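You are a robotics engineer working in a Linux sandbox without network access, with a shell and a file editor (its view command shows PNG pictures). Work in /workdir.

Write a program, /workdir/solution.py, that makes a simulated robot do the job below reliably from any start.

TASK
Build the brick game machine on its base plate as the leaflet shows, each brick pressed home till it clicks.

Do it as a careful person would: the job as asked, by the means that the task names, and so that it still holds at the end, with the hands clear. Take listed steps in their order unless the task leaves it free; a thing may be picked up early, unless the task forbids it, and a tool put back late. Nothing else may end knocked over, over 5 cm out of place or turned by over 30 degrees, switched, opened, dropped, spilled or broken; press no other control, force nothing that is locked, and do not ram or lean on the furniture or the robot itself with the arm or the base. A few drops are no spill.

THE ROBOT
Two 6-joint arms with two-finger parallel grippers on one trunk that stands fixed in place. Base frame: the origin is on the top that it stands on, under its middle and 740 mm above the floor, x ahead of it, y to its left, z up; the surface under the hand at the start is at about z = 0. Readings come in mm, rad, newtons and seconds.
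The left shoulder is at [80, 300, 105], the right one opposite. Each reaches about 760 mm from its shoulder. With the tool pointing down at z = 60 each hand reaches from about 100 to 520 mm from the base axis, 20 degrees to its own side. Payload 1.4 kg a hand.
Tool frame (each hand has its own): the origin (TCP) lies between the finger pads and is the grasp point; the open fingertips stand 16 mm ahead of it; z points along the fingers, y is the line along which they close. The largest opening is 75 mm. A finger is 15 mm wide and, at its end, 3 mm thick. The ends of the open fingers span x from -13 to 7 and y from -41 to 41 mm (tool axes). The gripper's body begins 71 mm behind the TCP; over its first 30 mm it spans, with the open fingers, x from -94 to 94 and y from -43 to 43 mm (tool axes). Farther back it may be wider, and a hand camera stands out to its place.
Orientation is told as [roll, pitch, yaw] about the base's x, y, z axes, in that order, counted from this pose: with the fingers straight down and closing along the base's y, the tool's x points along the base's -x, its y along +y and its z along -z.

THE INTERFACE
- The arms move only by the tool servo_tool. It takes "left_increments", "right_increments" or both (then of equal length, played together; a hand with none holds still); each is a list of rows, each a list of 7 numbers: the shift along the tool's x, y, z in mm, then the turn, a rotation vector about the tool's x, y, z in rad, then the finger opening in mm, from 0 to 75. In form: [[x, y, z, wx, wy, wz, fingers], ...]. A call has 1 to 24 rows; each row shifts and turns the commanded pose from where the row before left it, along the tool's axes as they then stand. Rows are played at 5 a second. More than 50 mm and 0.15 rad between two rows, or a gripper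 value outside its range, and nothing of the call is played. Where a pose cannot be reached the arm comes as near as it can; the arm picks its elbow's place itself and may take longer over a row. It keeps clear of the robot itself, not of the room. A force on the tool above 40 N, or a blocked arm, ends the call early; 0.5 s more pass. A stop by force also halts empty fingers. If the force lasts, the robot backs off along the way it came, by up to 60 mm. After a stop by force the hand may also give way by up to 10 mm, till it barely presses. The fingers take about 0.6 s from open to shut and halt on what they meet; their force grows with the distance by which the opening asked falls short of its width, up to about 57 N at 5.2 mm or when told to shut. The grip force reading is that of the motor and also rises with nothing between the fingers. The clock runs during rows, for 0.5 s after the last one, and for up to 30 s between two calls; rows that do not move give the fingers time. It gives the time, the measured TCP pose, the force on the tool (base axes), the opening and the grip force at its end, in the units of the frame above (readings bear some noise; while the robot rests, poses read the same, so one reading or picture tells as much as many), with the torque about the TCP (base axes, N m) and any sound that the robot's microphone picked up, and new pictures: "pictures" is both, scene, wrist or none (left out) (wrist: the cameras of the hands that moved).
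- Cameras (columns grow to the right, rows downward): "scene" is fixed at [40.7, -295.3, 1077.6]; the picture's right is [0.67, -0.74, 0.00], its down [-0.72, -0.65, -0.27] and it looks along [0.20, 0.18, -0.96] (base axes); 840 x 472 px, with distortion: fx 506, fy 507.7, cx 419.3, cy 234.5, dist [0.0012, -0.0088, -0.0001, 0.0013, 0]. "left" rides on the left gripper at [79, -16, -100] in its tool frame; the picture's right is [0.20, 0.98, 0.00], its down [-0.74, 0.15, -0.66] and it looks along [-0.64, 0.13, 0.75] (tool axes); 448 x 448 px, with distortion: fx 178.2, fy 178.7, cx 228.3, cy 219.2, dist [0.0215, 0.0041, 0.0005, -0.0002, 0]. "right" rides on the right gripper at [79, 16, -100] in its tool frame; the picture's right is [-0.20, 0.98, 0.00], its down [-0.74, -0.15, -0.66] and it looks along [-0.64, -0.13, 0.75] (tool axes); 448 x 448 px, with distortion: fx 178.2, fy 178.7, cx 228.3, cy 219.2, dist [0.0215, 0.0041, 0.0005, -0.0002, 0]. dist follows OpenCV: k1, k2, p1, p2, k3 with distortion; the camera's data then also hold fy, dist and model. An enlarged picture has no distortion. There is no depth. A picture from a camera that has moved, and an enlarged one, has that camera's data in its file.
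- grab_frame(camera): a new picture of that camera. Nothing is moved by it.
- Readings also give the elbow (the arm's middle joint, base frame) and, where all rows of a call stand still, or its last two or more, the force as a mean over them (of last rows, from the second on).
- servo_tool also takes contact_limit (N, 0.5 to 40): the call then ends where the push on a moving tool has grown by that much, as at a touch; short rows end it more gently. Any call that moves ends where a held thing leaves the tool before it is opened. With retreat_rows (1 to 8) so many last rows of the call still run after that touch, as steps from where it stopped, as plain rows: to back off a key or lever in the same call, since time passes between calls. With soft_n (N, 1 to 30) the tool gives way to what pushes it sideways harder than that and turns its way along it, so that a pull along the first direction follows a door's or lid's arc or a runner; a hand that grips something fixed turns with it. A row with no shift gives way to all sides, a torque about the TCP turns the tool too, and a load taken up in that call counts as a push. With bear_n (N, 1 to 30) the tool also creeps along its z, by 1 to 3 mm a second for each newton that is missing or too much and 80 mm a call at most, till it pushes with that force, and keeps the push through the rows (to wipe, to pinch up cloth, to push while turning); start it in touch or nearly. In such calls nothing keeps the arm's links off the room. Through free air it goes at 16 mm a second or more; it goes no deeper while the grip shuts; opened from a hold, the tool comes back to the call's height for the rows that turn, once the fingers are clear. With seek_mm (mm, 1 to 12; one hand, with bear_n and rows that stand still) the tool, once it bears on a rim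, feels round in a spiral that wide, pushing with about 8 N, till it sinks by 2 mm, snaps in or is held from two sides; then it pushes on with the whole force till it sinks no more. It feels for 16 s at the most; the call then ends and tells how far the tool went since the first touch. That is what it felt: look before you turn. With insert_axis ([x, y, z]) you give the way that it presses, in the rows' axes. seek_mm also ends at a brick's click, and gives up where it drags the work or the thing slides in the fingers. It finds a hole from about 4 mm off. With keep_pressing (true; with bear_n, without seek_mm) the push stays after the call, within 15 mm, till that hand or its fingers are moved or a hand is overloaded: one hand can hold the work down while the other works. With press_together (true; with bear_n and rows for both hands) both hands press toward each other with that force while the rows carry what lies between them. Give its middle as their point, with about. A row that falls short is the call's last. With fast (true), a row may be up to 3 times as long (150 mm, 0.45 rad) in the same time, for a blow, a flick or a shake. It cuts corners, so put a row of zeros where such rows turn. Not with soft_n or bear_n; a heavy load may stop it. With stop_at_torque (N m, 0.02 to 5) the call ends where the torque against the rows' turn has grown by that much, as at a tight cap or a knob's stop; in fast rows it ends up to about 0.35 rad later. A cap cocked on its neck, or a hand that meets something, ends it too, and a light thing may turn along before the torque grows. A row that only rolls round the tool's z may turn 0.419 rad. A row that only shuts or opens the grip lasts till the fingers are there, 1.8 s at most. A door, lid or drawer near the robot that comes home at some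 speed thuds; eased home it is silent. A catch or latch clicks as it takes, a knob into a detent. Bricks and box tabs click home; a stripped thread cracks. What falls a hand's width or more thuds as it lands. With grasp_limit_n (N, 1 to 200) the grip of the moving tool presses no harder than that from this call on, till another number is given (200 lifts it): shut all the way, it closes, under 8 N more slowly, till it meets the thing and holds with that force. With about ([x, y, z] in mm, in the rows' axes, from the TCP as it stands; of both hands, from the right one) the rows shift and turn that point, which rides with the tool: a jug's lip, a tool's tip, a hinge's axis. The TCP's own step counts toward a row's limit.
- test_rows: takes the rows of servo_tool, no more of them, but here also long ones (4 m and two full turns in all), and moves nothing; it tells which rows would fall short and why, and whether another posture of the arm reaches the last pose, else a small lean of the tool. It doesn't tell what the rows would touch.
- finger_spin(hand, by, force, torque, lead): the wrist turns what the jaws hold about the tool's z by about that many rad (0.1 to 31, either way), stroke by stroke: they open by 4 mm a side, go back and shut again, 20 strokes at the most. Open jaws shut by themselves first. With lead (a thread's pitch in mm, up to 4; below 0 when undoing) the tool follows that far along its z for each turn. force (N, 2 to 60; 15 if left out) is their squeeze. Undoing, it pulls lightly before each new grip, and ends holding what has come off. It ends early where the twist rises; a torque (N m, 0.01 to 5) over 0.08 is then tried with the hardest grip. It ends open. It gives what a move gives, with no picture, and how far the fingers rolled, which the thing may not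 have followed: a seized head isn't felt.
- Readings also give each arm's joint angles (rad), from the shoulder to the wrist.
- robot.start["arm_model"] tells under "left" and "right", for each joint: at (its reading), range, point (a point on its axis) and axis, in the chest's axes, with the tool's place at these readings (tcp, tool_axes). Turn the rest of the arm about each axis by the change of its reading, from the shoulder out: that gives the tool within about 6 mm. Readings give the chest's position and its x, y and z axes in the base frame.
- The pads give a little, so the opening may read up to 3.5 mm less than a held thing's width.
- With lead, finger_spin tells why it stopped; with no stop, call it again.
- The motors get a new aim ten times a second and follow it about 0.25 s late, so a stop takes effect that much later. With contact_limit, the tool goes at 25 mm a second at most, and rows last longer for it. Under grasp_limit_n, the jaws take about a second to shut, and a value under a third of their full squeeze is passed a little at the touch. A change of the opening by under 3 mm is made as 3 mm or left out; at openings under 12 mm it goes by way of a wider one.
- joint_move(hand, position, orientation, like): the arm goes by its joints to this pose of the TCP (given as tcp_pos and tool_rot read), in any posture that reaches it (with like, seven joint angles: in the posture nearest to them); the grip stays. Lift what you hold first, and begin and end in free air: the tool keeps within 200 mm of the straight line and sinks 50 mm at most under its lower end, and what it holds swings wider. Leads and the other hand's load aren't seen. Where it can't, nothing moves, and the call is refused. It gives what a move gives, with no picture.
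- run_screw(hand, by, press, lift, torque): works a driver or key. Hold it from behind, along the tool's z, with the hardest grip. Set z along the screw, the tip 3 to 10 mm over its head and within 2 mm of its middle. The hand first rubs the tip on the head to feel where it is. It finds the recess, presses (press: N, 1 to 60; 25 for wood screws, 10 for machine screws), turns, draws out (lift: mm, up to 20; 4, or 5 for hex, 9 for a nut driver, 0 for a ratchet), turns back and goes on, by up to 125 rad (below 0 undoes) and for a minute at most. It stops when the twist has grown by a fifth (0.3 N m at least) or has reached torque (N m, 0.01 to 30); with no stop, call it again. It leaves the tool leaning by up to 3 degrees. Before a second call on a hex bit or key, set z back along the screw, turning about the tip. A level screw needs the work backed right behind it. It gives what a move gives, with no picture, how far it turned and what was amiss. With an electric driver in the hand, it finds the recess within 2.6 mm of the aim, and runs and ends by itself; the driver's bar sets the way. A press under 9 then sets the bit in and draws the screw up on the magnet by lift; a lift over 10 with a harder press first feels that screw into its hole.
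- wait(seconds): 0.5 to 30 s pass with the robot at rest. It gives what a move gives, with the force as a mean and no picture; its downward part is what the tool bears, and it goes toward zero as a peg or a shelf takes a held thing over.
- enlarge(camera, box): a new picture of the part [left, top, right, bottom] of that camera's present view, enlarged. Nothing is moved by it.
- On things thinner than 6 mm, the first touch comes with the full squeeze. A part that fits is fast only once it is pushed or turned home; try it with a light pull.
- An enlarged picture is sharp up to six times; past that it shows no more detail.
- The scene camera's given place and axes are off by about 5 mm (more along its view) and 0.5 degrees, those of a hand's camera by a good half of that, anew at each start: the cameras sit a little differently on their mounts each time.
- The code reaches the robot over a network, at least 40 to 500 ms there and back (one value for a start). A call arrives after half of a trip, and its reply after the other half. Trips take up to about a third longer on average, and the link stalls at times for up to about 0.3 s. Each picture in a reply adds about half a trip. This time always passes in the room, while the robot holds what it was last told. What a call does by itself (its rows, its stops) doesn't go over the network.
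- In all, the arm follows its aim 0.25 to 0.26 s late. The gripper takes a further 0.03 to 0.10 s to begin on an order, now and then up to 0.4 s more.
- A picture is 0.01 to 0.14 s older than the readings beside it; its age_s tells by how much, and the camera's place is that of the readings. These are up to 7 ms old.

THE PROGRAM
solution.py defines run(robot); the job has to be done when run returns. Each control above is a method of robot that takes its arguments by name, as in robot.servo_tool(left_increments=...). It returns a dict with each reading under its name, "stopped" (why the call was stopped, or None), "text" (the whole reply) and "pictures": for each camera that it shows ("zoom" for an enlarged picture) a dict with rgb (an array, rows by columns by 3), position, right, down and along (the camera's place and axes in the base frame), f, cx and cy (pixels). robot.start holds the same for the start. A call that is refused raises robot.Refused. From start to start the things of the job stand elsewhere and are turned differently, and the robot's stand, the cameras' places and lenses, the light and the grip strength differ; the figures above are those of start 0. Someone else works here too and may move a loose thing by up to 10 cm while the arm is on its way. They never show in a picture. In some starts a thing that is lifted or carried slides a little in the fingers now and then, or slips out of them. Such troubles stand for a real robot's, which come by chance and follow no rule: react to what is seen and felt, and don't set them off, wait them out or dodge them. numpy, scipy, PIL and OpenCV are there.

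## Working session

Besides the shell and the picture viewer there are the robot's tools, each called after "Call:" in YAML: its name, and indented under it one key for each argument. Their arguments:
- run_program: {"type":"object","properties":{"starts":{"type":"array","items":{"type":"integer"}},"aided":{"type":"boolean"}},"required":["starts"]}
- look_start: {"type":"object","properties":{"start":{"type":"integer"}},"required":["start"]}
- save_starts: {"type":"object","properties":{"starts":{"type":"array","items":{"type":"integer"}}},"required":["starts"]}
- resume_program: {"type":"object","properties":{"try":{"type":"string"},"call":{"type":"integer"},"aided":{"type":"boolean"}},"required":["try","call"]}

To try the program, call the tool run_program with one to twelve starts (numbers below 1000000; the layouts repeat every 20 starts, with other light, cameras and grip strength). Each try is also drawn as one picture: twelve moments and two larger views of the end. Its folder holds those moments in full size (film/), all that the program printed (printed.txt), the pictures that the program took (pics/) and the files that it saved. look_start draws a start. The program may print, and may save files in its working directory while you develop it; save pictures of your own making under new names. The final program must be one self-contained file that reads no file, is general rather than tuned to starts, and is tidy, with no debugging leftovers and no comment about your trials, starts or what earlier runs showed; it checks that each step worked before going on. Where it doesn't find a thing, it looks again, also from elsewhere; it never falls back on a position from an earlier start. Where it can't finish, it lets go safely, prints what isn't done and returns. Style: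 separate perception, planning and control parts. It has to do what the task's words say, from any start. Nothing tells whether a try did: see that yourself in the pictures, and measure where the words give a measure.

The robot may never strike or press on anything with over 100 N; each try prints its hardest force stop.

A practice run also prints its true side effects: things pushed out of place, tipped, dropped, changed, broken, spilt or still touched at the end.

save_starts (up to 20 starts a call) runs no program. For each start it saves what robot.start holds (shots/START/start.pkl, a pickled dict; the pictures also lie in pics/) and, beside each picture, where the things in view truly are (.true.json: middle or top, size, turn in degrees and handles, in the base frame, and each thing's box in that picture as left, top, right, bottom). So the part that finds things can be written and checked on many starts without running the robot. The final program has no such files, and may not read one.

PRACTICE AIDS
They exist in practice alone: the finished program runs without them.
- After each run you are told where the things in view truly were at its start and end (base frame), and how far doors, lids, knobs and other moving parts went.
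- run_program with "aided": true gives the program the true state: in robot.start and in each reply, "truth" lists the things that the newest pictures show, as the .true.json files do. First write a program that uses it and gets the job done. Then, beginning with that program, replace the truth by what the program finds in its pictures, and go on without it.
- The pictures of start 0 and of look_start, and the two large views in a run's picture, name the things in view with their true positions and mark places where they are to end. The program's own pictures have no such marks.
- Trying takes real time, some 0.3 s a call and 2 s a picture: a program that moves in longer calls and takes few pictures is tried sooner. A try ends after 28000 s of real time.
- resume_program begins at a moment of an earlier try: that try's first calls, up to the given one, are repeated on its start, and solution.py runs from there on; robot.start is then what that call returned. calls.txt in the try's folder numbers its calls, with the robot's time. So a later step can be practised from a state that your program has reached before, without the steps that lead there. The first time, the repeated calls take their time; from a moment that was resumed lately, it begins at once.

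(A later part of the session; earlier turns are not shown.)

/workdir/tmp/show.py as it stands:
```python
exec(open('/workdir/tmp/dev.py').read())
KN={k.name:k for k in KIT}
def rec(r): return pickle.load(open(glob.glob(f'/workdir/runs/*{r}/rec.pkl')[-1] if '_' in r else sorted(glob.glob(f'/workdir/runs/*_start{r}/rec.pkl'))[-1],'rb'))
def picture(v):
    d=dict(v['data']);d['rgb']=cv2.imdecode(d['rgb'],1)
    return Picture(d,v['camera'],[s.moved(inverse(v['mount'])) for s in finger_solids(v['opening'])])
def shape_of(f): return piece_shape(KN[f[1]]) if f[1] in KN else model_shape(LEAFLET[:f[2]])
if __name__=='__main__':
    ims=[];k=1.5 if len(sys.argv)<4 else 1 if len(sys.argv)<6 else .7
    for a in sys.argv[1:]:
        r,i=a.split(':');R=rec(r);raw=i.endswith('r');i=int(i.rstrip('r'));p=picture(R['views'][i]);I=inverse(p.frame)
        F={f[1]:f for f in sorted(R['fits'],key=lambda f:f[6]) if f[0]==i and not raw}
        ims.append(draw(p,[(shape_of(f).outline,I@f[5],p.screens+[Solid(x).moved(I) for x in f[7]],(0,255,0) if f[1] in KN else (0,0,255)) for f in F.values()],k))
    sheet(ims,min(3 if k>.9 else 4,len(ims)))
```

```bash
cd /workdir && ls src && diff -r src tmp/src_e101; cat tmp/t104.py; cat tmp/t106.py
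```

```text
00_head.py
10_geometry.py
15_arm_model.py
20_kit.py
30_edges.py
33_world.py
35_find.py
36_calibrate.py
37_track.py
50_space.py
55_grasps.py
60_arm.py
65_station.py
70_handling.py
75_seating.py
80_job.py
diff -r src/30_edges.py tmp/src_e101/30_edges.py
126,128d125
<         if len(studs) == 1:  # Only the stud's flanks tell one end of a lying round brick from the other.
<             circle = studs + ring(24) * STUD_RADIUS
<             rows += [row for row in self._edges(Solid(np.r_[circle, circle + STUD_HEIGHT * Z]), solids)]
diff -r src/33_world.py tmp/src_e101/33_world.py
44c44
<         if self.kind is not BASE_PLATE:
---
>         if self.kind not in (BASE_PLATE, RED_ROUND):
exec(open('/workdir/tmp/show.py').read().split("if __name__")[0])
import multiprocessing as mp,collections
D=pickle.load(open('/workdir/tmp/red.pkl','rb'));sh=piece_shape(RED_ROUND)
def one(d):
    r,i,v,F=d;p=picture(v);c=apply(F,sh.centre)
    found=[t for t in Finder(p,Board(v['board'])).find([sh]) if norm(t.centre-c)<40]
    t=max(found,key=lambda t:t.score,default=None)
    sort='up' if F[2,2]>.8 else 'down' if F[2,2]<-.8 else 'lying'
    return r,i,sort,'near' if norm(p.frame[:3,3]-c)<215 else 'far',('none' if t is None else 'ok' if t.frame[:3,2]@F[:3,2]>.8 else 'wrong'),t.score if t else 0,t.frame[2,2] if t else 0
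with mp.Pool(2) as P: out=P.map(one,D,8)
G=collections.defaultdict(list)
for o in out:G[o[2:5]].append(o[5])
for k in sorted(G):print(*k,len(G[k]),np.percentile(G[k],[5,50,95]))
print([(o[0][4:].replace('start',''),o[1],o[2],o[3],round(float(o[5]),2),round(o[6])) for o in out if o[4]=='wrong' and o[5]>.66 and o[2]!='down'][:25])
exec(open('/workdir/tmp/show.py').read().split("if __name__")[0])
import multiprocessing as mp,copy
sh=piece_shape(RED_ROUND);so=copy.copy(sh)
old=so.outline=copy.copy(sh.outline)
keep=~((old.points[:,2]>BRICK_HEIGHT+.1)&(old.sort!=RIM))
for k in('points','along','face_a','face_b','sort'):setattr(old,k,getattr(old,k)[keep])
def one(r):
    try:R=rec(r)
    except Exception: return []
    out=[]
    F=[f for f in R['fits'] if f[1]==RED_ROUND.name and f[5][2,3]>75 and f[5][2,3]<92][:4]
    for vi,name,n,f0,c,f1,s,*_ in F:
        p=picture(R['views'][vi]);a,b=(refit(p,Thing(x,f0),c) for x in(so,sh));ray=unit(a.centre-p.frame[:3,3]);d=(b.frame-a.frame)[:3,3]
        out.append([d@ray,norm(d-ray*(d@ray)),np.degrees(norm((b.frame-a.frame)[:3,2])),a.score,b.score])
    return out
runs=[d.split('/')[-2] for d in sorted(glob.glob('/workdir/runs/0[4-7]*_start*/rec.pkl')) if '1317' not in d]
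with mp.Pool(2) as P: O=np.array(sum(P.map(one,runs),[]))
print(len(O),(~keep).sum(),keep.sum());print(np.percentile(O,[0,5,50,95,100],axis=0))
```

```bash
cd /workdir && cat src/30_edges.py src/33_world.py
```

```text
# =============================================================================
# Perception: fitting brick models to the edges in a picture
# =============================================================================

EDGE, SMOOTH, HOLLOW, RIM, STUD_FOOT = range(5)
DIRECTIONS = 16


def camera_frame(data):
    return pose(rot(rotvec(np.array([data["right"], data["down"], data["along"]]).T)), data["position"])


class Picture:
    """An enlarged picture with its camera's pose and the solids, in the camera's axes, that screen its view."""

    def __init__(self, data, frame, screens=()):
        self.frame, self.screens = frame, list(screens)
        self.rgb = np.ascontiguousarray(data["rgb"])
        self.f = data["f"]
        self.centre = np.array([data["cx"], data["cy"]])
        self.size = np.array(self.rgb.shape[1::-1])
        self.smooth = cv2.GaussianBlur(self.rgb.astype(np.float32), (0, 0), 0.8)
        self.slopes = [cv2.Sobel(self.smooth, -1, *order, scale=1 / 8) for order in ((1, 0), (0, 1))]
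        self.grain = max(0.25, float(np.median(norm(self.slopes[0][::3, ::3]))))
        self._edge_maps = {}

    def halved(self):
        cx, cy = (self.centre - 0.5) / 2
        small = cv2.resize(self.rgb, None, fx=0.5, fy=0.5, interpolation=cv2.INTER_AREA)
        return Picture({"rgb": small, "f": self.f / 2, "cx": cx, "cy": cy}, self.frame, self.screens)

    def project(self, points):
        """Pixels of points given in the camera's axes."""
        return points[..., :2] / np.maximum(points[..., 2:], 1.0) * self.f + self.centre

    def rays(self, pixels):
        flat = (np.asarray(pixels, float) - self.centre) / self.f
        return np.concatenate([flat, np.ones_like(flat[..., :1])], -1)

    def on_level(self, pixels, height):
        """Where the rays of the pixels meet a level plane of the base frame."""
        rays = self.rays(pixels) @ self.frame[:3, :3].T
        return self.frame[:3, 3] + rays * (height - self.frame[2, 3]) / np.minimum(rays[..., 2:], -1e-3)

    def contains(self, pixels, margin=2):
        return ((pixels >= margin) & (pixels <= self.size - 1 - margin)).all(-1)

    def motion(self, frame, points):
        """Pixels of a body's points, and how they change with a twist of the body."""
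        seen = apply(frame, points)
        by_shift = np.zeros((len(points), 2, 3))
        by_shift[:, 0, 0] = by_shift[:, 1, 1] = 1
        by_shift[:, :, 2] = -seen[:, :2] / seen[:, 2:]
        by_shift = by_shift @ frame[:3, :3] * (self.f / seen[:, 2])[:, None, None]
        return self.project(seen), np.concatenate([by_shift, np.cross(points[:, None], by_shift)], 2)

    def sureness(self, slope, colour):
        """From 0 to 1: how clearly a slope of colour stands out from grain and shading."""
        level = 2.2 * self.grain + 0.012 * colour.mean(-1)
        return slope ** 2 / (slope ** 2 + level ** 2)

    def edge_maps(self, blur):
        """Nearness of edges: a map for each direction of brightening, then for each line direction."""
        if blur not in self._edge_maps:
            dx, dy = self.slopes
            angle = 0.5 * np.arctan2(2 * (dx * dy).sum(2), (dx * dx - dy * dy).sum(2))
            across = dx * np.cos(angle)[..., None] + dy * np.sin(angle)[..., None]
            slope = norm(across)
            rows, columns = np.indices(slope.shape, np.float32)
            crest = np.ones(slope.shape, bool)
            for side in (-1, 1):
                crest &= slope >= cv2.remap(slope, columns + side * np.cos(angle), rows + side * np.sin(angle),
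                                            cv2.INTER_LINEAR)
            weight = crest * self.sureness(slope, self.smooth) ** 2
            angle = angle + np.float32(np.pi) * (across.sum(2) < 0)
            maps = []
            for index in range(DIRECTIONS):
                agreement = np.clip(1.5 - np.abs(wrap(angle * (DIRECTIONS / 2 / np.pi) - index, DIRECTIONS)), 0, 1)
                maps.append(cv2.GaussianBlur(weight * agreement, (0, 0), blur) * blur * 2.5)
            maps = np.array(maps)
            maps = np.minimum(np.r_[maps, maps[:DIRECTIONS // 2] + maps[DIRECTIONS // 2:]], 1)
            maps[:, [0, -1]] = maps[:, :, [0, -1]] = 0
            self._edge_maps[blur] = maps
        return self._edge_maps[blur]


@dataclass(eq=False)
class View:
    """What a hand camera took, with the arm's state at that time."""
    data: dict
    calibration: Calibration
    q: np.ndarray
    push: np.ndarray
    opening: float

    @property
    def camera(self):
        return self.calibration.tool(self.q, self.push) @ self.calibration.mount

    def picture(self):
        fingers = [solid.moved(inverse(self.calibration.mount)) for solid in finger_solids(self.opening)]
        return Picture(self.data, self.camera, fingers)


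def sample(image, pixels):
    pixels = pixels.astype(np.float32)
    return cv2.remap(image, pixels[..., 0], pixels[..., 1], cv2.INTER_CUBIC, borderMode=cv2.BORDER_REPLICATE)


class Outline:
    """Points along the edges and stud rims of joined bodies; seams within one colour are left out."""

    def __init__(self, solids, colours, studs=np.zeros((0, 3)), hollow=None):
        self.solids = solids
        self.studs = studs[np.min([solid.distance(studs + Z) for solid in solids], 0) > 0]
        rows = []
        for solid, colour in zip(solids, colours):
            rows += self._edges(solid, [other for other, c in zip(solids, colours) if c == colour and other is not solid])
        for stud, outward in itertools.product(self.studs, ring(12)):
            along = np.cross(Z, outward)
            rows.append([*stud + outward * HOLE_RADIUS + STUD_HEIGHT * Z, *along, *Z, *Z, RIM])
            rows.append([*stud + outward * STUD_RADIUS, *along, *outward, *Z, STUD_FOOT])
        if len(studs) == 1:  # Only the stud's flanks tell one end of a lying round brick from the other.
            circle = studs + ring(24) * STUD_RADIUS
            rows += [row for row in self._edges(Solid(np.r_[circle, circle + STUD_HEIGHT * Z]), solids)]
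        if hollow:
            rows += [[*row[:6], *-Z, *-Z, HOLLOW] for row in self._edges(hollow, []) if abs(row[2]) < 0.01]
        rows = np.array(rows)
        self.points, self.along, self.face_a, self.face_b = np.split(rows[:, :12], 4, 1)
        self.sort = rows[:, 12].astype(int)

    @classmethod
    def of_parts(cls, parts):
        return cls([part.kind.solid.moved(part.frame) for part in parts], [part.kind.colour for part in parts],
                   np.concatenate([apply(part.frame, part.kind.studs) for part in parts]), parts[0].kind.hollow)

    @classmethod
    def of_fingertips(cls, opening):
        outline = cls(finger_solids(opening, 1), ["black", "black"])
        outline.sort[:] = SMOOTH
        return outline

    @staticmethod
    def _edges(solid, alike):
        on_face = np.abs(solid.corners @ solid.planes[:, :3].T + solid.planes[:, 3]) < 1e-3
        for i, j in itertools.combinations(range(len(solid.corners)), 2):
            faces = solid.planes[on_face[i] & on_face[j], :3]
            if len(faces) < 2:
                continue
            span = solid.corners[j] - solid.corners[i]
            count = max(1, round(norm(span) / 2.2))
            points = solid.corners[i] + np.outer((np.arange(count) + 0.5) / count, span)
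            for other in alike:
                points = points[other.distance(points) > 0.5]
            for point in points:
                yield [*point, *unit(span), *faces[0], *faces[1], SMOOTH if faces[0] @ faces[1] > 0.9 else EDGE]

    def visible(self, frame, screens=()):
        """Indices of the points in sight; the frame and the screening solids are in the camera's axes."""
        eye = inverse(frame)[:3, 3]
        view = unit(eye - self.points)
        a, b = (view * self.face_a).sum(1), (view * self.face_b).sum(1)
        facing = np.choose(self.sort, [np.maximum(a, b) > 0.04, a * b < 0, a > 0.25, a > 0.35, (a > 0.2) & (b > 0.2)])
        index = np.flatnonzero(facing)
        for solid in self.solids:
            index = index[~solid.blocks(self.points[index], eye, -0.05)]
        for solid in screens:
            index = index[~solid.blocks(apply(frame, self.points[index]), ORIGIN, 1.0)]
        offset = self.points[index, None] - self.studs
        ray = view[index, None]
        rise = np.where(np.abs(ray[..., 2]) < 1e-6, 1e-6, ray[..., 2])
        ends = np.sort([-offset[..., 2] / rise, (STUD_HEIGHT - 0.3 - offset[..., 2]) / rise], 0)
        nearest = -(offset * ray)[..., :2].sum(2) / np.maximum((ray[..., :2] ** 2).sum(2), 1e-9)
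        nearest = np.clip(nearest, np.maximum(ends[0], 1.0), ends[1])
        behind_stud = (ends[1] > 1.0) & (norm((offset + nearest[..., None] * ray)[..., :2]) < STUD_RADIUS + 0.15)
        return index[~behind_stud.any(1)]


@dataclass
class Fit:
    frame: np.ndarray        # the body in the camera's axes
    score: float             # share of its outline that lies on edges
    rim_score: float = None  # the same for the rims of studs and hollow foot, where some are in sight


class Fitter:
    """Finds the pose of an outline in a picture, from a guess with given standard deviations."""

    def __init__(self, picture, outline, screens=()):
        self.picture, self.outline, self.screens = picture, outline, screens

    def _layout(self, frame, index=None):
        """Visible points: indices, pixels, pixel motion and normals (outward at the studs)."""
        if index is None:
            index = self.outline.visible(frame, self.screens)
            index = index[self.picture.contains(self.picture.project(apply(frame, self.outline.points[index])))]
        pixels, motion = self.picture.motion(frame, self.outline.points[index])
        along = unit(np.einsum("nij,nj->ni", motion[:, :, :3], self.outline.along[index]))
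        return index, pixels, motion, along[:, ::-1] * [-1, 1]

    def search(self, frame, covariance, keep=3):
        """The best distinct poses among many drawn around the guess."""
        index, pixels, motion, normals = self._layout(frame)
        if len(index) < 12:
            return [frame]
        random = np.random.default_rng(0)
        chosen = random.permutation(len(index))[:220]
        pixels, motion, normals = pixels[chosen], motion[chosen], normals[chosen]
        layer = np.round(np.arctan2(normals[:, 1], normals[:, 0]) * DIRECTIONS / 2 / np.pi).astype(int) % DIRECTIONS
        layer = np.where(self.outline.sort[index[chosen]] >= RIM, layer, DIRECTIONS + layer % (DIRECTIONS // 2))
        root = np.linalg.cholesky(covariance)
        _, reach, axes = np.linalg.svd((motion @ root).reshape(-1, 6) / np.sqrt(len(pixels)), full_matrices=False)
        root = root @ axes.T
        effect = (motion @ root).astype(np.float32)
        width, height = self.picture.size
        maps = self.picture.edge_maps(2.0).ravel()

        def merit(draws):
            single = draws.astype(np.float32)
            u = np.clip(single @ effect[:, 0].T + np.float32(pixels[:, 0] + 0.5), 0, width - 1).astype(np.int32)
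            v = np.clip(single @ effect[:, 1].T + np.float32(pixels[:, 1] + 0.5), 0, height - 1).astype(np.int32)
            return maps[(layer * height + v) * width + u].mean(1) - 0.004 * (draws ** 2).sum(1)

        count = int(np.clip(np.prod(1 + reach / 1.5) * 6, 300, 12000))
        draws = np.r_[np.zeros((1, 6)), random.normal(size=(count, 6)) * np.where(reach > 2, 1.2, 0.5)]
        merits = merit(draws)
        best = np.argsort(-merits)[:24]
        draws, merits = draws[best], merits[best]
        for step in (3, 2.5, 2, 1.5, 1.2, 1, 0.7, 0.5):
            variants = draws[:, None] + random.normal(size=(len(draws), 24, 6)) * np.minimum(0.6 * step / reach, 0.6)
            variants[:, 0] = draws
            results = merit(variants.reshape(-1, 6)).reshape(len(draws), -1)
            draws, merits = variants[np.arange(len(draws)), results.argmax(1)], results.max(1)
        distinct = []
        for draw in draws[np.argsort(-merits)]:
            if all(norm((draw - other) * reach) > 3 for other in distinct):
                distinct.append(draw)
        return [twisted(frame, root @ draw) for draw in distinct[:keep]]

    def _crossings(self, index, pixels, normals, reach):
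        """Edges that cross the normals: for each its point's number, its offset and its sureness."""
        steps = np.arange(-reach, reach + 0.01, 0.5)
        line = pixels[:, None] + normals[:, None] * steps[:, None]
        dx, dy = (sample(image, line) for image in self.picture.slopes)
        nx, ny = normals.T[..., None, None]
        across = dx * nx + dy * ny
        slope, aslant = norm(across), norm(dx * ny - dy * nx)
        wrong_way = (self.outline.sort[index] >= RIM)[:, None] & (across.sum(2) < 0)
        weight = self.picture.sureness(slope, sample(self.picture.smooth, line)) ** 2 * ~wrong_way
        weight *= np.exp(-(aslant / (0.6 * slope + 1e-6)) ** 2)
        owner, step = np.nonzero((slope[:, 1:-1] > slope[:, :-2]) & (slope[:, 1:-1] >= slope[:, 2:]))
        before, peak, after = (slope[owner, step + k] for k in range(3))
        offset = steps[step + 1] + 0.25 * (after - before) / (2 * peak - before - after)
        return owner, offset, weight[owner, step + 1]

    def refine(self, frame, guess, covariance):
        stiffness = np.linalg.inv(covariance)
        for widths in ((2.0, 1.6, 1.3, 1.0), (1.0, 0.8, 0.6, 0.6, 0.5, 0.5, 0.5)):
            index, pixels, motion, normals = self._layout(frame)
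            if len(index) < 12:
                return Fit(frame, 0.0)
            owner, offset, sureness = self._crossings(index, pixels, normals, round(3 * widths[0]))
            effect = np.einsum("ni,nij->nj", normals, motion)[owner]
            strayed, twist = twist_between(guess, frame), np.zeros(6)
            for width in widths:
                weight = sureness * np.exp(-0.5 * ((offset - effect @ twist) / width) ** 2)
                weight /= np.bincount(owner, weight, len(index))[owner] + 0.2
                information = effect.T @ (effect * weight[:, None]) / width ** 2
                twist = np.linalg.solve(information + stiffness,
                                        effect.T @ (weight * offset) / width ** 2 - stiffness @ strayed)
            frame = twisted(frame, twist)
        match = np.zeros(len(index))
        np.maximum.at(match, owner, np.sqrt(sureness) * np.exp(-0.5 * ((offset - effect @ twist) / 0.7) ** 2))
        rims = np.isin(self.outline.sort[index], (RIM, HOLLOW))
        return Fit(frame, match.mean(), match[rims].mean() if rims.sum() > 5 else None)

    def fit(self, guess, covariance, keep=3):
        """Searches in a smaller picture first where the guess may be off by many pixels."""
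        scale = self.picture.f / max(guess[2, 3], 1)
        if scale > 2.2 and scale * np.sqrt(covariance[0, 0] + covariance[1, 1]) > 9:
            coarse = Fitter(self.picture.halved, self.outline, self.screens)
            starts = [coarse.refine(start, guess, covariance).frame for start in coarse.search(guess, covariance, keep)]
        else:
            starts = self.search(guess, covariance, keep)
        best = max((self.refine(start, guess, covariance) for start in starts), key=lambda fit: fit.score)
        return self.refine(best.frame, guess, covariance)


def spread(shifts, turns, about=ORIGIN, axes=np.eye(3)):
    """Covariance of a twist from standard deviations of shifts and of turns about a point, along the axes."""
    lever = np.kron(np.eye(2), axes)
    lever[:3, 3:] = np.cross(about, axes.T).T
    return lever @ np.diag(np.r_[np.ones(3) * shifts, np.ones(3) * turns] ** 2) @ lever.T


# =============================================================================
# What is known of the table
# =============================================================================

def block(frame, low, high):
    """A box as its middle's pose and its half sizes."""
    low, high = np.array(low, float), np.array(high, float)
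    return frame @ shift((low + high) / 2), (high - low) / 2


def solids(blocks):
    return [Solid(box(-half, half)).moved(frame) for frame, half in blocks]


@dataclass
class Rest:
    """A way to lie on a level top."""
    frame: np.ndarray  # with the thing's centre at the origin
    height: float      # of the centre
    headings: list     # turns about the vertical in which it looks different
    rarity: float


class Shape:
    """Joined parts: a single piece, or the model as far as it is built."""

    def __init__(self, parts):
        self.parts, self.kind = parts, parts[0].kind
        self.outline = Outline.of_parts(parts)
        self.extremes = np.concatenate([apply(part.frame, part.kind.extremes) for part in parts])
        self.extremes = self.extremes[ConvexHull(self.extremes).vertices]
        self.centre = (self.extremes.min(0) + self.extremes.max(0)) / 2
        self.screens = [Solid(part.kind.extremes).moved(part.frame) for part in parts[-8:]]
        self.blocks, self.lumps = [], []
        stud = np.r_[ring(10) * STUD_RADIUS, ring(10) * STUD_RADIUS + STUD_HEIGHT * Z]
        for part in parts:
            corners, studs, radius = part.kind.solid.corners, part.kind.studs, STUD_RADIUS * (X + Y)
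            self.blocks += [block(part.frame, corners.min(0), corners.max(0)),
                            block(part.frame, studs.min(0) - radius, studs.max(0) + radius + STUD_HEIGHT * Z)]
            self.lumps += [apply(part.frame, lump) for lump in (corners, *(studs[:, None] + stud))]
        self.rests = [self._rest(ORIGIN, self.kind.symmetry if len(parts) == 1 else 1, 0)]
        if self.kind is not BASE_PLATE:
            self.rests.append(self._rest(np.pi * X, self.kind.symmetry, 0.12))
        self.all_rests = list(self.rests)
        if self.kind.height == BRICK_HEIGHT:
            sides = [self._rest(np.pi / 2 * side, 1, 0.04) for side in (X, Y, -X, -Y, 1.5 * X)]
            self.rests += sides[:{1: 5, 2: 2}.get(self.kind.symmetry, 1)]
            self.all_rests += sides[:4]

    def plus(self, part):
        return model_shape(tuple(each for each in LEAFLET if each in self.parts or each is part))

    def minus(self, parts):
        return model_shape(tuple(each for each in self.parts if each not in parts))

    def uncovered(self):
        """The parts on the base plate of which a stud shows."""
        return [part for part in self.parts[1:]
                if norm(apply(part.frame, part.kind.studs)[:, None] - self.outline.studs).min() < 1]

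    def _rest(self, tipping, symmetry, rarity):
        frame = turn(tipping) @ shift(-self.centre)
        headings = np.linspace(0, 2 * np.pi / symmetry, {1: 28, 2: 14, 4: 12}.get(symmetry, 1), endpoint=False)
        return Rest(frame, -apply(frame, self.extremes)[:, 2].min(), headings, rarity)


@functools.cache
def piece_shape(kind):
    return Shape((Part(kind, pose()),))


def lookalikes(kind):
    """The shapes of all pieces that have this kind's colour."""
    return [piece_shape(other) for other in KIT if other.colour == kind.colour]


@functools.cache
def model_shape(parts):
    return Shape(parts)


@dataclass(eq=False)
class Thing:
    shape: Shape
    frame: np.ndarray
    score: float = 0.0
    seen_closely: bool = False

    @property
    def kind(self):
        return self.shape.kind

    @property
    def centre(self):
        return apply(self.frame, self.shape.centre)

    @property
    def extremes(self):
        return apply(self.frame, self.shape.extremes)

    @property
    def footprint(self):
        return cv2.convexHull(np.float32(self.extremes[:, :2]))

    @property
    def blocks(self):
        return [(self.frame @ frame, half) for frame, half in self.shape.blocks]

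    def coincides(self, other, reach):
        """Whether the two are likely one and the same, or cannot both be there."""
        overlap, _ = cv2.intersectConvexConvex(self.footprint, other.footprint)
        if overlap > 0.4 * min(cv2.contourArea(self.footprint), cv2.contourArea(other.footprint)):
            return True
        return self.kind.look == other.kind.look and norm((self.centre - other.centre)[:2]) < reach


@dataclass
class Board:
    """The board that the work lies on. Its frame lies in the middle of its foot."""
    frame: np.ndarray

    def depths(self, points):
        """How far within its near, right, far and left edge the points lie."""
        local = apply(inverse(self.frame), points)[..., :2]
        return np.concatenate([BOARD_HALF + local, BOARD_HALF - local], -1)

    def inside(self, points):
        return self.depths(points).min(-1)

    def extent(self, side):
        """How far the board reaches to one side of the robot."""
        return side * self.frame[1, 3] + BOARD_HALF[1]

    def height(self, points):
        return BOARD_HEIGHT * (self.inside(points) > 0)

    def before_leaflet(self, point):
        """Below 0 for a point where the leaflet stands."""
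        _, right, far, left = self.depths(point)
        return max(far + 25, 70 - min(right, left))

    def supports(self, point):
        """Height and lean of what may bear a piece near this point: board, table or the board's edge."""
        depths = self.depths(point)
        options = [(BOARD_HEIGHT, ORIGIN)] * int(depths.min() > -15) + [(0.0, ORIGIN)] * int(depths.min() < 10)
        for depth, axis in zip(depths, (-Y, X, Y, -X)):
            if depth < 15 and depths.min() > -45:
                options += [(0.6 * BOARD_HEIGHT, axis * angle) for angle in (0.2, 0.38)]
        return options


@dataclass
class World:
    board: Board = None
    model: Thing = None
    pieces: list = field(default_factory=list)

    @property
    def things(self):
        return self.pieces + [self.model] * (self.model is not None)

    def renew(self, pieces):
        """Newly seen pieces take the place of those known there."""
        self.pieces = [old for old in self.pieces if not any(new.coincides(old, 35) for new in pieces)] + pieces

    def settle(self):
        """Raises pieces that seem sunk into table or board, as a picture shows distance poorly."""
        for piece in self.pieces:
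            points = piece.extremes
            depth = (BOARD_HEIGHT * (self.board.inside(points) > 6) - points[:, 2]).max()
            piece.frame = shift(max(depth, 0) * Z) @ piece.frame
```

```bash
cd /workdir && cat src/35_find.py; grep -n "seen_closely\|\.outline" src/*.py
```

```text
# =============================================================================
# Perception: finding the board and the things on the table
# =============================================================================

def chroma(picture):
    """Logarithms of brightness, of red over green and of blue over green."""
    red, green, blue = np.log(picture.smooth + 8).transpose(2, 0, 1)
    return green, red - green, blue - green


def morph(mask, operation, width):
    if width > 25:
        small = cv2.resize(np.float32(mask), None, fx=0.5, fy=0.5, interpolation=cv2.INTER_AREA) > 0.4
        return cv2.resize(np.float32(morph(small, operation, width / 2)), mask.shape[::-1]) > 0.5
    disc = cv2.getStructuringElement(cv2.MORPH_ELLIPSE, (max(3, int(width) | 1),) * 2)
    return cv2.morphologyEx(mask.astype(np.uint8), operation, disc) > 0


def colour_masks(picture, hidden, scale):
    """Where each colour shows. Neutral pieces stand out from table and board by their shade or their studs."""
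    light, red, blue = chroma(picture)
    tint = red + 0.52 * blue - 0.045
    tint -= np.median(np.append(tint[np.abs(tint) < 0.14], 0))
    yellow = (blue < -0.62) & (red < 0.75)
    rosy = (tint > 0.13) & ~morph(yellow, cv2.MORPH_DILATE, 2 * scale)
    purple = morph(morph(rosy & (blue > 0.45 * red), cv2.MORPH_OPEN, 3), cv2.MORPH_DILATE, 30 * scale)
    purple &= rosy & ((red < 0.75) | (blue > 0.45 * red))
    masks = {"purple": purple, "red": rosy & ~purple, "teal": (tint < -0.13) & (red < 0.05), "yellow": yellow}
    masks = {colour: morph(morph(mask, cv2.MORPH_OPEN, 3), cv2.MORPH_CLOSE, 6 * scale) for colour, mask in masks.items()}
    vivid = np.any(list(masks.values()), 0)
    rough = cv2.morphologyEx(light, cv2.MORPH_GRADIENT, np.ones((max(3, int(2 * scale)),) * 2)) > 0.16
    bright = light > np.percentile(light, 50)
    dimness = np.median(light[bright]) - light
    cool = red - blue < np.percentile((red - blue)[bright], 85) - 0.22
    free = ~morph(vivid, cv2.MORPH_DILATE, 4 * scale) & ~hidden
    for colour, shade in (("black", dimness > 1.05), ("white", False), ("grey", cool & (dimness > 0.2))):
        solid = morph(morph((rough | shade) & free, cv2.MORPH_CLOSE, 12 * scale), cv2.MORPH_OPEN, 8 * scale)
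        masks[colour] = morph(solid, cv2.MORPH_ERODE, 2 * scale) & ~vivid
    masks["grey"] = morph(morph(masks["grey"], cv2.MORPH_CLOSE, 20 * scale), cv2.MORPH_OPEN, 14 * scale)
    return masks


def find_board(pictures, plate, cell=3.0):
    """The board's rectangle around the base plate, placed where the colour turns warmest across its edges."""
    def level_grid(low, high):
        x, y = np.mgrid[low[0]:high[0] + 1:cell, low[1]:high[1] + 1:cell]
        return np.dstack([x, y, np.full(x.shape, BOARD_HEIGHT)])

    def placed(angle):
        shape = np.float32(np.clip(Board(turn(angle * Z)).inside(around) / cell + 0.5, 0, 1))
        match = prior * cv2.filter2D(votes, -1, shape - cv2.blur(shape, (11, 11)), borderType=cv2.BORDER_CONSTANT)
        return match.max(), Board(pose(rot(angle * Z), grid.reshape(-1, 3)[match.argmax()] * (X + Y)))

    grid, around = level_grid([0, -900], [700, 900]), level_grid(*np.outer([-cell, cell], BOARD_HALF // cell + 18))
    votes = np.zeros(grid.shape[:2], np.float32)
    for picture in pictures:
        light, red, blue = chroma(picture)
        plain = (light > np.median(light) - 0.4) & (np.abs(red + 0.52 * blue) < 0.2) & (blue > -0.55)
        pixels = picture.project(apply(inverse(picture.frame), grid))
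        weight = np.float32(picture.contains(pixels) & (sample(np.float32(plain), pixels) > 0.5))
        warmth = sample(red - blue, pixels) * weight
        votes += warmth - weight * cv2.blur(warmth, (11, 11)) / (cv2.blur(weight, (11, 11)) + 1e-6)
    off_plate = np.abs(grid - plate.centre)[..., :2] / BOARD_HALF
    prior = (off_plate < [1, 0.5]).all(-1) * (1 - off_plate[..., 1] ** 2 / 4)
    return max(map(placed, np.linspace(-0.1, 0.1, 21)), key=lambda option: option[0])[1]


class Finder:
    """Finds things in a picture: patches of colour suggest poses, and the edges decide among them."""

    def __init__(self, picture, board, obstacles=()):
        self.picture, self.board, self.to_camera = picture, board, inverse(picture.frame)
        coarse = np.moveaxis(np.mgrid[2:picture.size[1]:4, 2:picture.size[0]:4][::-1], 0, -1)
        ground = apply(self.to_camera, picture.on_level(coarse.reshape(-1, 2), 0))
        screens = picture.screens + [solid.moved(self.to_camera) for solid in obstacles]
        shadows = [solid.blocks(ground, ORIGIN, 2) for solid in screens]
        self.screens = [solid for solid, shadow in zip(screens, shadows) if shadow.any()]
        hidden = np.any(shadows, 0) | (norm(ground) > 700)
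        self.hidden = cv2.resize(np.uint8(hidden).reshape(coarse.shape[:2]), picture.size) > 0
        self.masks = colour_masks(picture, self.hidden, self.scale(picture.on_level(picture.size / 2, BOARD_HEIGHT)))

    def scale(self, point):
        return self.picture.f / np.clip(apply(self.to_camera, point)[2], 60, 600)

    def pixels(self, frame, points):
        return self.picture.project(apply(self.to_camera @ frame, points))

    def silhouette(self, thing, margin=0):
        image = np.zeros(self.hidden.shape, np.uint8)
        for corners in thing.shape.lumps:
            cv2.fillConvexPoly(image, cv2.convexHull(np.int32(self.pixels(thing.frame, corners) * 4)), 1, shift=2)
        return morph(image, cv2.MORPH_DILATE, 2 * margin * self.scale(thing.centre)) if margin else image > 0

    def mask(self, shape):
        return np.any([self.masks[part.kind.colour] for part in shape.parts], 0) & ~self.hidden

    def find(self, shapes, about=None):
        """All things of these shapes, which share their colours; about limits the heading."""
        left, found = self.mask(shapes[0]), []
        while True:
            count, labels, stats, _ = cv2.connectedComponentsWithStats(np.uint8(morph(left, cv2.MORPH_OPEN, 5)))
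            if count == 1:
                return found
            index = 1 + stats[1:, cv2.CC_STAT_AREA].argmax()
            patch = labels == index
            thing = self._identify(shapes, patch, about)
            if thing and self.silhouette(thing).sum() < 0.7 * patch.sum():
                thing = self._identify(shapes, patch & self.silhouette(thing, 5), about) or thing
                thing.score -= 0.15 * self._cut_off(patch)
            if thing is None:
                left &= ~patch
            else:
                found.append(thing)
                left &= ~self.silhouette(thing, 2.5)

    def _cut_off(self, patch):
        return np.pad(self.hidden[1:-1, 1:-1], 1, constant_values=True)[morph(patch, cv2.MORPH_DILATE, 3)].any()

    def _guesses(self, shapes, middle, about):
        """Ways that a thing may rest with its centre at the pixel."""
        for shape in shapes:
            supports = self.board.supports(self.picture.on_level(middle, 15)) if self.board else [(BOARD_HEIGHT, ORIGIN)]
            for rest, (level, lean) in itertools.product(shape.rests, supports):
                place = shift(self.picture.on_level(middle, level + rest.height)) @ turn(lean)
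                for angle in rest.headings if about is None else about + np.arange(-0.7, 0.75, 0.1):
                    yield shape, rest, level, place @ turn(Z * angle) @ rest.frame

    def _ranked(self, shapes, patch, middle, about):
        """The guesses, each slid to where it covers the patch best; the best of each sort comes first."""
        shrink = min(1.0, 28 / np.sqrt(patch.sum()))
        left, top, width, height = cv2.boundingRect(np.uint8(patch))
        border = 30 if self._cut_off(patch) else 7
        origin = np.array([left, top]) * shrink - border
        worth = cv2.warpAffine(np.float32(np.where(patch, 1, self.hidden - 1.0)), np.c_[np.eye(2) * shrink, -origin],
                               (int(width * shrink) + 2 * border, int(height * shrink) + 2 * border))
        best = {}
        for shape, rest, level, frame in self._guesses(shapes, middle, about):
            hull = cv2.convexHull(np.float32(self.pixels(frame, shape.extremes) * shrink))[:, 0]
            size = np.ptp(hull, axis=0).astype(int)[::-1] + 2
            if (size > worth.shape).any():
                continue
            stencil = cv2.fillConvexPoly(np.zeros(size, np.float32), np.int32((hull - hull.min(0)) * 4), 1, shift=2)
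            _, gain, _, at = cv2.minMaxLoc(cv2.matchTemplate(worth, stencil, cv2.TM_CCORR))
            centre = apply(frame, shape.centre)
            slid = self.picture.on_level(middle + (at + origin - hull.min(0)) / shrink, centre[2])
            sort = shape, id(rest), level, rest.headings[-1] > 4 and frame[1, 0] + frame[1, 2] > 0
            if gain > best.get(sort, (0,))[0]:
                best[sort] = gain, shape, rest, level, shift(slid - centre) @ frame
        ranked = sorted(best.values(), key=lambda entry: -entry[0] * (1 - entry[2].rarity / 2))
        return [entry[1:] for entry in ranked[:8] if entry[0] > 0.75 * ranked[0][0]]

    def _identify(self, shapes, patch, about):
        spots = self.picture.on_level(np.argwhere(patch)[:, ::-1], 15)
        areas = apply(self.to_camera, spots)[:, 2] ** 3 / self.picture.f ** 2 / self.picture.frame[2, 3]
        place = areas @ spots / areas.sum()
        if not 110 < areas.sum() < 60000 or place[0] < 0 or self.board and self.board.before_leaflet(place) < 0:
            return None
        things = []
        for shape, rest, level, frame in self._ranked(shapes, patch, self.pixels(pose(), place), about):
            tilt = 0.05 if self.board is None else 0.12 if 0 < level < BOARD_HEIGHT else 0.012
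            covariance = spread([3, 3, 2 if self.board else 12], [tilt, tilt, 0.1], shape.centre, frame[:3, :3].T)
            fit = Fitter(self.picture, shape.outline, self.screens).fit(self.to_camera @ frame, covariance, 2)
            thing = Thing(shape, self.picture.frame @ fit.frame)
            inside, around = self.silhouette(thing), self.silhouette(thing, 5)
            overlap = (inside & patch).sum() / max(1, ((inside | patch & around) & ~self.hidden).sum())
            in_view = self.picture.contains(self.pixels(thing.frame, shape.extremes)).mean()
            in_view *= 1 - (around & self.hidden).sum() / max(1, around.sum())
            off_rest = norm((thing.frame - frame)[2] @ np.c_[np.eye(4, 3) * 0.5 / (tilt + 0.05), [*shape.centre / 5, 1 / 5]])
            if rest.rarity == 0:
                studs = 0.15 * ((fit.score if fit.rim_score is None else fit.rim_score) - 0.7)
            else:
                studs = 0 if fit.rim_score is None else 0.3 * (min(fit.rim_score, 0.6) - 0.3)
            thing.score = (overlap + fit.score) / 2 + studs - rest.rarity / 2 - 0.04 * off_rest ** 2 * bool(self.board)
            if overlap > 0.45 and fit.score > 0.3 and self._shade_suits(shape.kind.colour, inside, around):
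                things.append((thing.score - rest.rarity / 2 - 0.1 * (1 - in_view), thing, 1 - in_view))
        _, thing, unseen = max(things, key=lambda entry: entry[0], default=(0, None, 0))
        if thing:
            thing.score -= unseen * (0.3 if thing.kind is BASE_PLATE else 0.7)
        return thing

    def _shade_suits(self, colour, inside, around):
        light = self.picture.smooth[..., 1]
        return colour != "white" or np.percentile(light[inside], 75) > 0.75 * np.median(light[around & ~inside])
src/30_edges.py:193:        self.picture, self.outline, self.screens = picture, outline, screens
src/30_edges.py:198:            index = self.outline.visible(frame, self.screens)
src/30_edges.py:199:            index = index[self.picture.contains(self.picture.project(apply(frame, self.outline.points[index])))]
src/30_edges.py:200:        pixels, motion = self.picture.motion(frame, self.outline.points[index])
src/30_edges.py:201:        along = unit(np.einsum("nij,nj->ni", motion[:, :, :3], self.outline.along[index]))
src/30_edges.py:213:        layer = np.where(self.outline.sort[index[chosen]] >= RIM, layer, DIRECTIONS + layer % (DIRECTIONS // 2))
src/30_edges.py:251:        wrong_way = (self.outline.sort[index] >= RIM)[:, None] & (across.sum(2) < 0)
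src/30_edges.py:277:        rims = np.isin(self.outline.sort[index], (RIM, HOLLOW))
src/30_edges.py:284:            coarse = Fitter(self.picture.halved, self.outline, self.screens)
src/33_world.py:31:        self.outline = Outline.of_parts(parts)
src/33_world.py:61:                if norm(apply(part.frame, part.kind.studs)[:, None] - self.outline.studs).min() < 1]
src/33_world.py:89:    seen_closely: bool = False
src/35_find.py:164:            fit = Fitter(self.picture, shape.outline, self.screens).fit(self.to_camera @ frame, covariance, 2)
src/37_track.py:34:    fit = Fitter(picture, thing.shape.outline, screens).fit(to_camera @ thing.frame, covariance)
src/70_handling.py:13:    if seen is None or seen.kind is piece.kind and (piece.seen_closely and seen.score < piece.score
src/70_handling.py:24:        seen.seen_closely = True
```

```bash
cd /workdir && cat src/70_handling.py
```

```text
# =============================================================================
# Control: taking a piece and setting it down
# =============================================================================

def confirm_piece(station, arm, piece):
    """Measures the piece from above. If it is not as planned for, the surroundings are looked at anew."""
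    view = arm.look(piece.extremes, 28)
    found = [thing for thing in pieces_in(view, station.world.board, station.obstacles(), [piece.kind])
             if thing.score > 0.6 and norm(thing.centre - piece.centre) < 40]
    seen = min(found, key=lambda thing: norm(thing.centre - piece.centre), default=None)
    if seen is None or seen.kind is piece.kind and (piece.seen_closely and seen.score < piece.score
                                                    or seen.frame[2, 2] < -0.9 < piece.frame[2, 2]):
        kept = refit(view.picture(), piece, spread(5, 0.06, piece.shape.centre), [station.world.model])
        seen = kept if kept.score > GOOD_FIT + 0.08 else seen
    if seen and seen.kind is piece.kind:
        frame = nearest_equal(piece.kind, seen.frame, piece.frame)
        if norm(seen.centre - piece.centre) < 18 and norm(twist_between(piece.frame, frame)[3:]) < 0.2:
            piece.frame = frame
            return
    station.world.pieces.remove(piece)
    if seen:
        seen.seen_closely = True
        station.world.renew([seen])
    else:
        station.look_around(piece.centre, piece.kind)
    raise Setback(f"the {piece.kind.name} does not lie as it was seen before")


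def close_in(arm, piece, grasp, model):
    """Brings the open fingers around the piece. For a shallow grasp they feel their way down at the end."""
    tool, tips = piece.frame @ grasp.tool, shift(TIP * Z)
    upward = unit(Z - tool[2, 1] * tool[:3, 1])
    above = shift(upward * (piece.extremes[:, 2].max() - tip_corners(tool)[:, 2].min() + 3)) @ tool
    shallow = grasp.on_studs or piece.kind.height == PLATE_HEIGHT
    hover = 4.5 * (shallow and arm.chain.swings_steeply(piece.centre))
    arm.fingers = grasp.opening
    arm.slide(above)
    arm.align(tips, above @ tips, tolerances(1.5 if grasp.on_studs else 2.5, 4, 0.03, 0.03))
    if not grasp.on_studs:
        arm.slide(shift((2 + hover) * Z) @ tool)
    tolerance = tolerances(0.7, 2, 0.02, 0.02) if grasp.on_studs else tolerances(1.2, 2, 0.02, 0.03)
    for leniency in (1.3, 1.3, 1.6, 2, 3):
        seen = refit_loose(arm.look(piece.extremes).picture(), piece, model)
        if seen.score < FAIR_FIT:
            raise Setback(f"the {piece.kind.name} was lost from sight")
        piece.frame = seen.frame
        if within_tolerance(arm.misalignment(tips, piece.frame @ grasp.tool @ tips, tolerance, hover)[0], leniency):
            break
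        arm.align(tips, piece.frame @ grasp.tool @ tips, tolerance, hover, 5)
    else:
        raise Setback(f"the fingers did not come into line with the {piece.kind.name}")
    if hover:
        arm.swing(TIP * Z, apply(piece.frame @ grasp.tool, TIP * Z)[2] - 3.5)
        arm.relax()
    elif shallow:
        arm.align(tips, shift(-1.5 * Z) @ piece.frame @ grasp.tool @ tips, tolerances(2, 0.8, 0.04, 0.05), tries=3)


def squared(held, grasp):
    """The held piece's pose, turned and slid so that the gripped faces lie flat on the pads."""
    frame = shift(PADS) @ turn(np.cross(held.frame[:3, :3] @ grasp.across, Y)) @ shift(-PADS) @ held.frame
    return shift(-Y * apply(frame, held.kind.centre)[1]) @ frame


def measure_hold(arm, picture, in_front=()):
    """Measures how the piece sits in the fingers, and tells whether the picture shows that."""
    if not arm.has_load:
        raise Setback(f"the {arm.held.kind.name} is not in the fingers")
    flat = not arm.grasp.on_studs and arm.opening < arm.grasp.width + 1
    frame = squared(arm.held, arm.grasp) if flat else arm.held.frame
    piece, axes, pads = Thing(arm.held.shape, arm.tool @ frame), frame[:3, :3].T, apply(inverse(frame), PADS)
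    seen = refit(picture, piece, spread([1, 0.5, 0.7], [0.01, 0.03, 0.02], pads, axes), in_front)
    if seen.score < max(arm.held.score - 0.08, GOOD_FIT):
        turns = np.maximum([0.04, 0.2, 0.06], 0.4 * norm(arm.grasp.skew))
        seen = max(seen, refit(picture, piece, spread([4, 1, 4], turns, pads, axes), in_front), key=lambda thing: thing.score)
    if seen.score >= FAIR_FIT:
        arm.held = Thing(seen.shape, inverse(arm.tool) @ seen.frame, min(seen.score, 0.8))
    return seen.score >= FAIR_FIT


def pick_up(station, move):
    arm, piece, grasp, space = move.arm, move.piece, move.grasp, station.space(move.arm)
    above = arm.posture(shift(STANDOFF * Z) @ piece.frame @ grasp.tool)
    roomy = space.room_clearance(above, FULL_OPENING) > 12 and space.own_clearance(above, FULL_OPENING) > 25
    station.travel(arm, above, FULL_OPENING if roomy else grasp.opening)
    confirm_piece(station, arm, piece)
    close_in(arm, piece, grasp, station.world.model)
    arm.grip(0)
    if not -3 < arm.opening - grasp.width < 1 + 22 * norm(grasp.skew):
        raise Setback(f"the fingers closed to {arm.opening:.0f} mm on the {piece.kind.name}")
    station.world.pieces.remove(piece)
    arm.held, arm.grasp = Thing(piece.shape, inverse(arm.tool) @ piece.frame, 0.8), grasp
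    if arm.opening < grasp.width + 1:
        arm.held.frame = squared(arm.held, grasp)
    arm.rise(STANDOFF)
    if not measure_hold(arm, arm.look(arm.load.extremes).picture()):
        raise Setback(f"the {piece.kind.name} sits askew in the fingers")


def set_down(station, arm, spots):
    """Lays the held piece on the first of the spots that the arm can serve, and looks how it came to lie."""
    shape, opening = arm.held.shape, min(arm.opening + 12, FULL_OPENING)
    tool = station.space(arm).release_pose(arm.held, opening, spots)
    if tool is None:
        raise Setback(f"there is no place to set the {shape.kind.name} down")
    station.travel(arm, arm.posture(shift(30 * Z) @ tool))
    arm.slide(shift(3 * Z) @ tool)
    arm.swing(arm.held.centre, apply(tool, arm.held.centre)[2] - 1.5)
    arm.relax()
    piece, arm.held = Thing(shape, arm.tool @ arm.held.frame), None
    station.world.pieces.append(piece)
    arm.grip(opening)
    arm.rise(STANDOFF)
    arm.grip(FULL_OPENING)
    found = pieces_in(arm.look(piece.extremes, 28), station.world.board, station.obstacles(), [shape.kind])
    found = [thing for thing in found if thing.score > 0.6 and thing.kind is shape.kind and thing.coincides(piece, 30)]
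    station.world.pieces.remove(piece)
    station.world.renew(found)
    if not found:
        station.look_around(piece.centre, shape.kind)
```

```bash
cd /workdir && cat src/37_track.py; cat tmp/sub.py; cat mk.sh
```

```text
# =============================================================================
# Perception: keeping track of things
# =============================================================================

SURE = 0.7
GOOD_FIT = 0.5
FAIR_FIT = 0.4


def pieces_in(view, board, obstacles, kinds=KIT):
    """The loose pieces in a view that have the colour of one of the kinds."""
    finder = Finder(view.picture(), board, obstacles)
    one_of_each_colour = {kind.colour: kind for kind in kinds}.values()
    return [thing for kind in one_of_each_colour for thing in finder.find(lookalikes(kind))]


def equal_poses(kind, frame):
    count = min(kind.symmetry, 16)
    return [frame @ turn(Z * 2 * np.pi * index / count) for index in range(count)]


def nearest_equal(kind, frame, like):
    """The pose that looks the same as the given one and is turned most like the other."""
    angle = heading(inverse(frame) @ like)
    return frame @ turn(Z * (angle - wrap(angle, 2 * np.pi / kind.symmetry) * (kind.form != "round")))


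def refit(picture, thing, covariance, in_front=()):
    """The thing as the picture shows it near its last pose; other things may screen it."""
    to_camera = inverse(picture.frame)
    screens = picture.screens + [solid.moved(to_camera @ other.frame) for other in in_front for solid in other.shape.screens]
    fit = Fitter(picture, thing.shape.outline, screens).fit(to_camera @ thing.frame, covariance)
    frame = picture.frame @ fit.frame
    return Thing(thing.shape, nearest_equal(thing.kind, frame, thing.frame), fit.score)


def refit_loose(picture, piece, model):
    """A loose piece near its last pose. The smallest plate hardly shows a slight lean and is then taken to lie level."""
    level = piece.kind is WHITE_PLATE and piece.frame[2, 2] > 0.99
    guess = Thing(piece.shape, pose(rot(Z * heading(piece.frame)), piece.frame[:3, 3])) if level else piece

    def within(reach, angle):
        lean = 0.004 if level else angle
        return refit(picture, guess, spread(reach, [lean, lean, angle], piece.shape.centre), [model])

    seen = within(2, 0.015)
    return seen if seen.score >= GOOD_FIT else max(seen, within(4, 0.06), key=lambda thing: thing.score)


def refit_model(picture, model, about, widely, in_front=()):
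    """The model near its last pose. A wide search also tries it a stud aside, as rows of studs look alike."""
    covariance = spread(1.5, [0.005, 0.005, 0.012], about)
    seen = refit(picture, model, covariance * (12 if widely else 1), in_front)
    while widely:
        others = [refit(picture, Thing(model.shape, seen.frame @ shift(PITCH * way)), covariance / 9, in_front)
                  for way in (X, Y, -X, -Y)]
        best = max(others, key=lambda thing: thing.score)
        if best.score < seen.score + 0.02:
            break
        seen = best
    return seen


def part_as_seen(picture, model, part):
    """The piece at or near a part's place on the model, or None; and whether it is in place."""
    piece, rest = Thing(piece_shape(part.kind), model.frame @ part.frame), Thing(model.shape.minus([part]), model.frame)
    seen = refit(picture, piece, spread(0.4, 0.005), [rest])
    if seen.score < GOOD_FIT + 0.1:
        perched = refit(picture, Thing(piece.shape, shift(STUD_HEIGHT * Z) @ piece.frame), spread([3, 3, 1], 0.08), [rest])
        if perched.score > max(seen.score + 0.15, GOOD_FIT):
            return perched, False
    return (seen, True) if seen.score > FAIR_FIT else (None, False)


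class Ranging:
    """A held piece's distance from the camera. One picture shows it poorly, so it is averaged, or felt."""

    def __init__(self, eye):
        self.eye, self.sights, self.felt = eye, [], None

    @property
    def distance(self):
        return self.felt or np.mean(norm(self.sights))

    def steadied(self, held):
        """The newly seen pose, slid along the line of sight. A piece that has slipped is measured afresh."""
        sight = held.centre - self.eye
        if self.sights and norm(np.cross(unit(sight), self.sights[0])) > 1.5:
            self.sights, self.felt = [], None
        self.sights.append(sight)
        return shift(unit(sight) * self.distance - sight) @ held.frame

    def felt_higher(self, held, height, up):
        """The pose of a piece whose touch has shown it to be so much higher than it was seen."""
        sight = unit(held.centre - self.eye)
        self.felt = self.distance + height / (sight @ up)
        return shift(self.eye + sight * self.felt - held.centre) @ held.frame


def likeliest_offset(failures):
    """Where a piece should seem to be to meet its studs, given where it seemed to be when it did not."""
    def meets(gaps):
        return 1 / (1 + np.exp((norm(gaps) - STUD_CAPTURE) / 0.15))

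    offsets = np.mgrid[-12:13, -12:13].reshape(2, -1).T * 0.15
    belief = (1 + (norm(offsets) / 0.7) ** 2) ** -3
    for failure in failures:
        belief *= 1 - 0.93 * meets(offsets - failure)
    return offsets[(meets(offsets[:, None] - offsets) @ belief).argmax()]
def sub(f,*ps):
    s=open(f).read()
    for a,b in zip(ps[::2],ps[1::2]):
        if isinstance(a,tuple):
            i=s.index(a[0]);j=s.index(a[1],i) if a[1] else len(s);s=s[:i]+b+s[j:]
        else:
            assert a in s,a;s=s.replace(a,b)
    open(f,'w').write(s)
cat src/[0-8]*.py tmp/xlib.py tmp/x.py > solution.py
```

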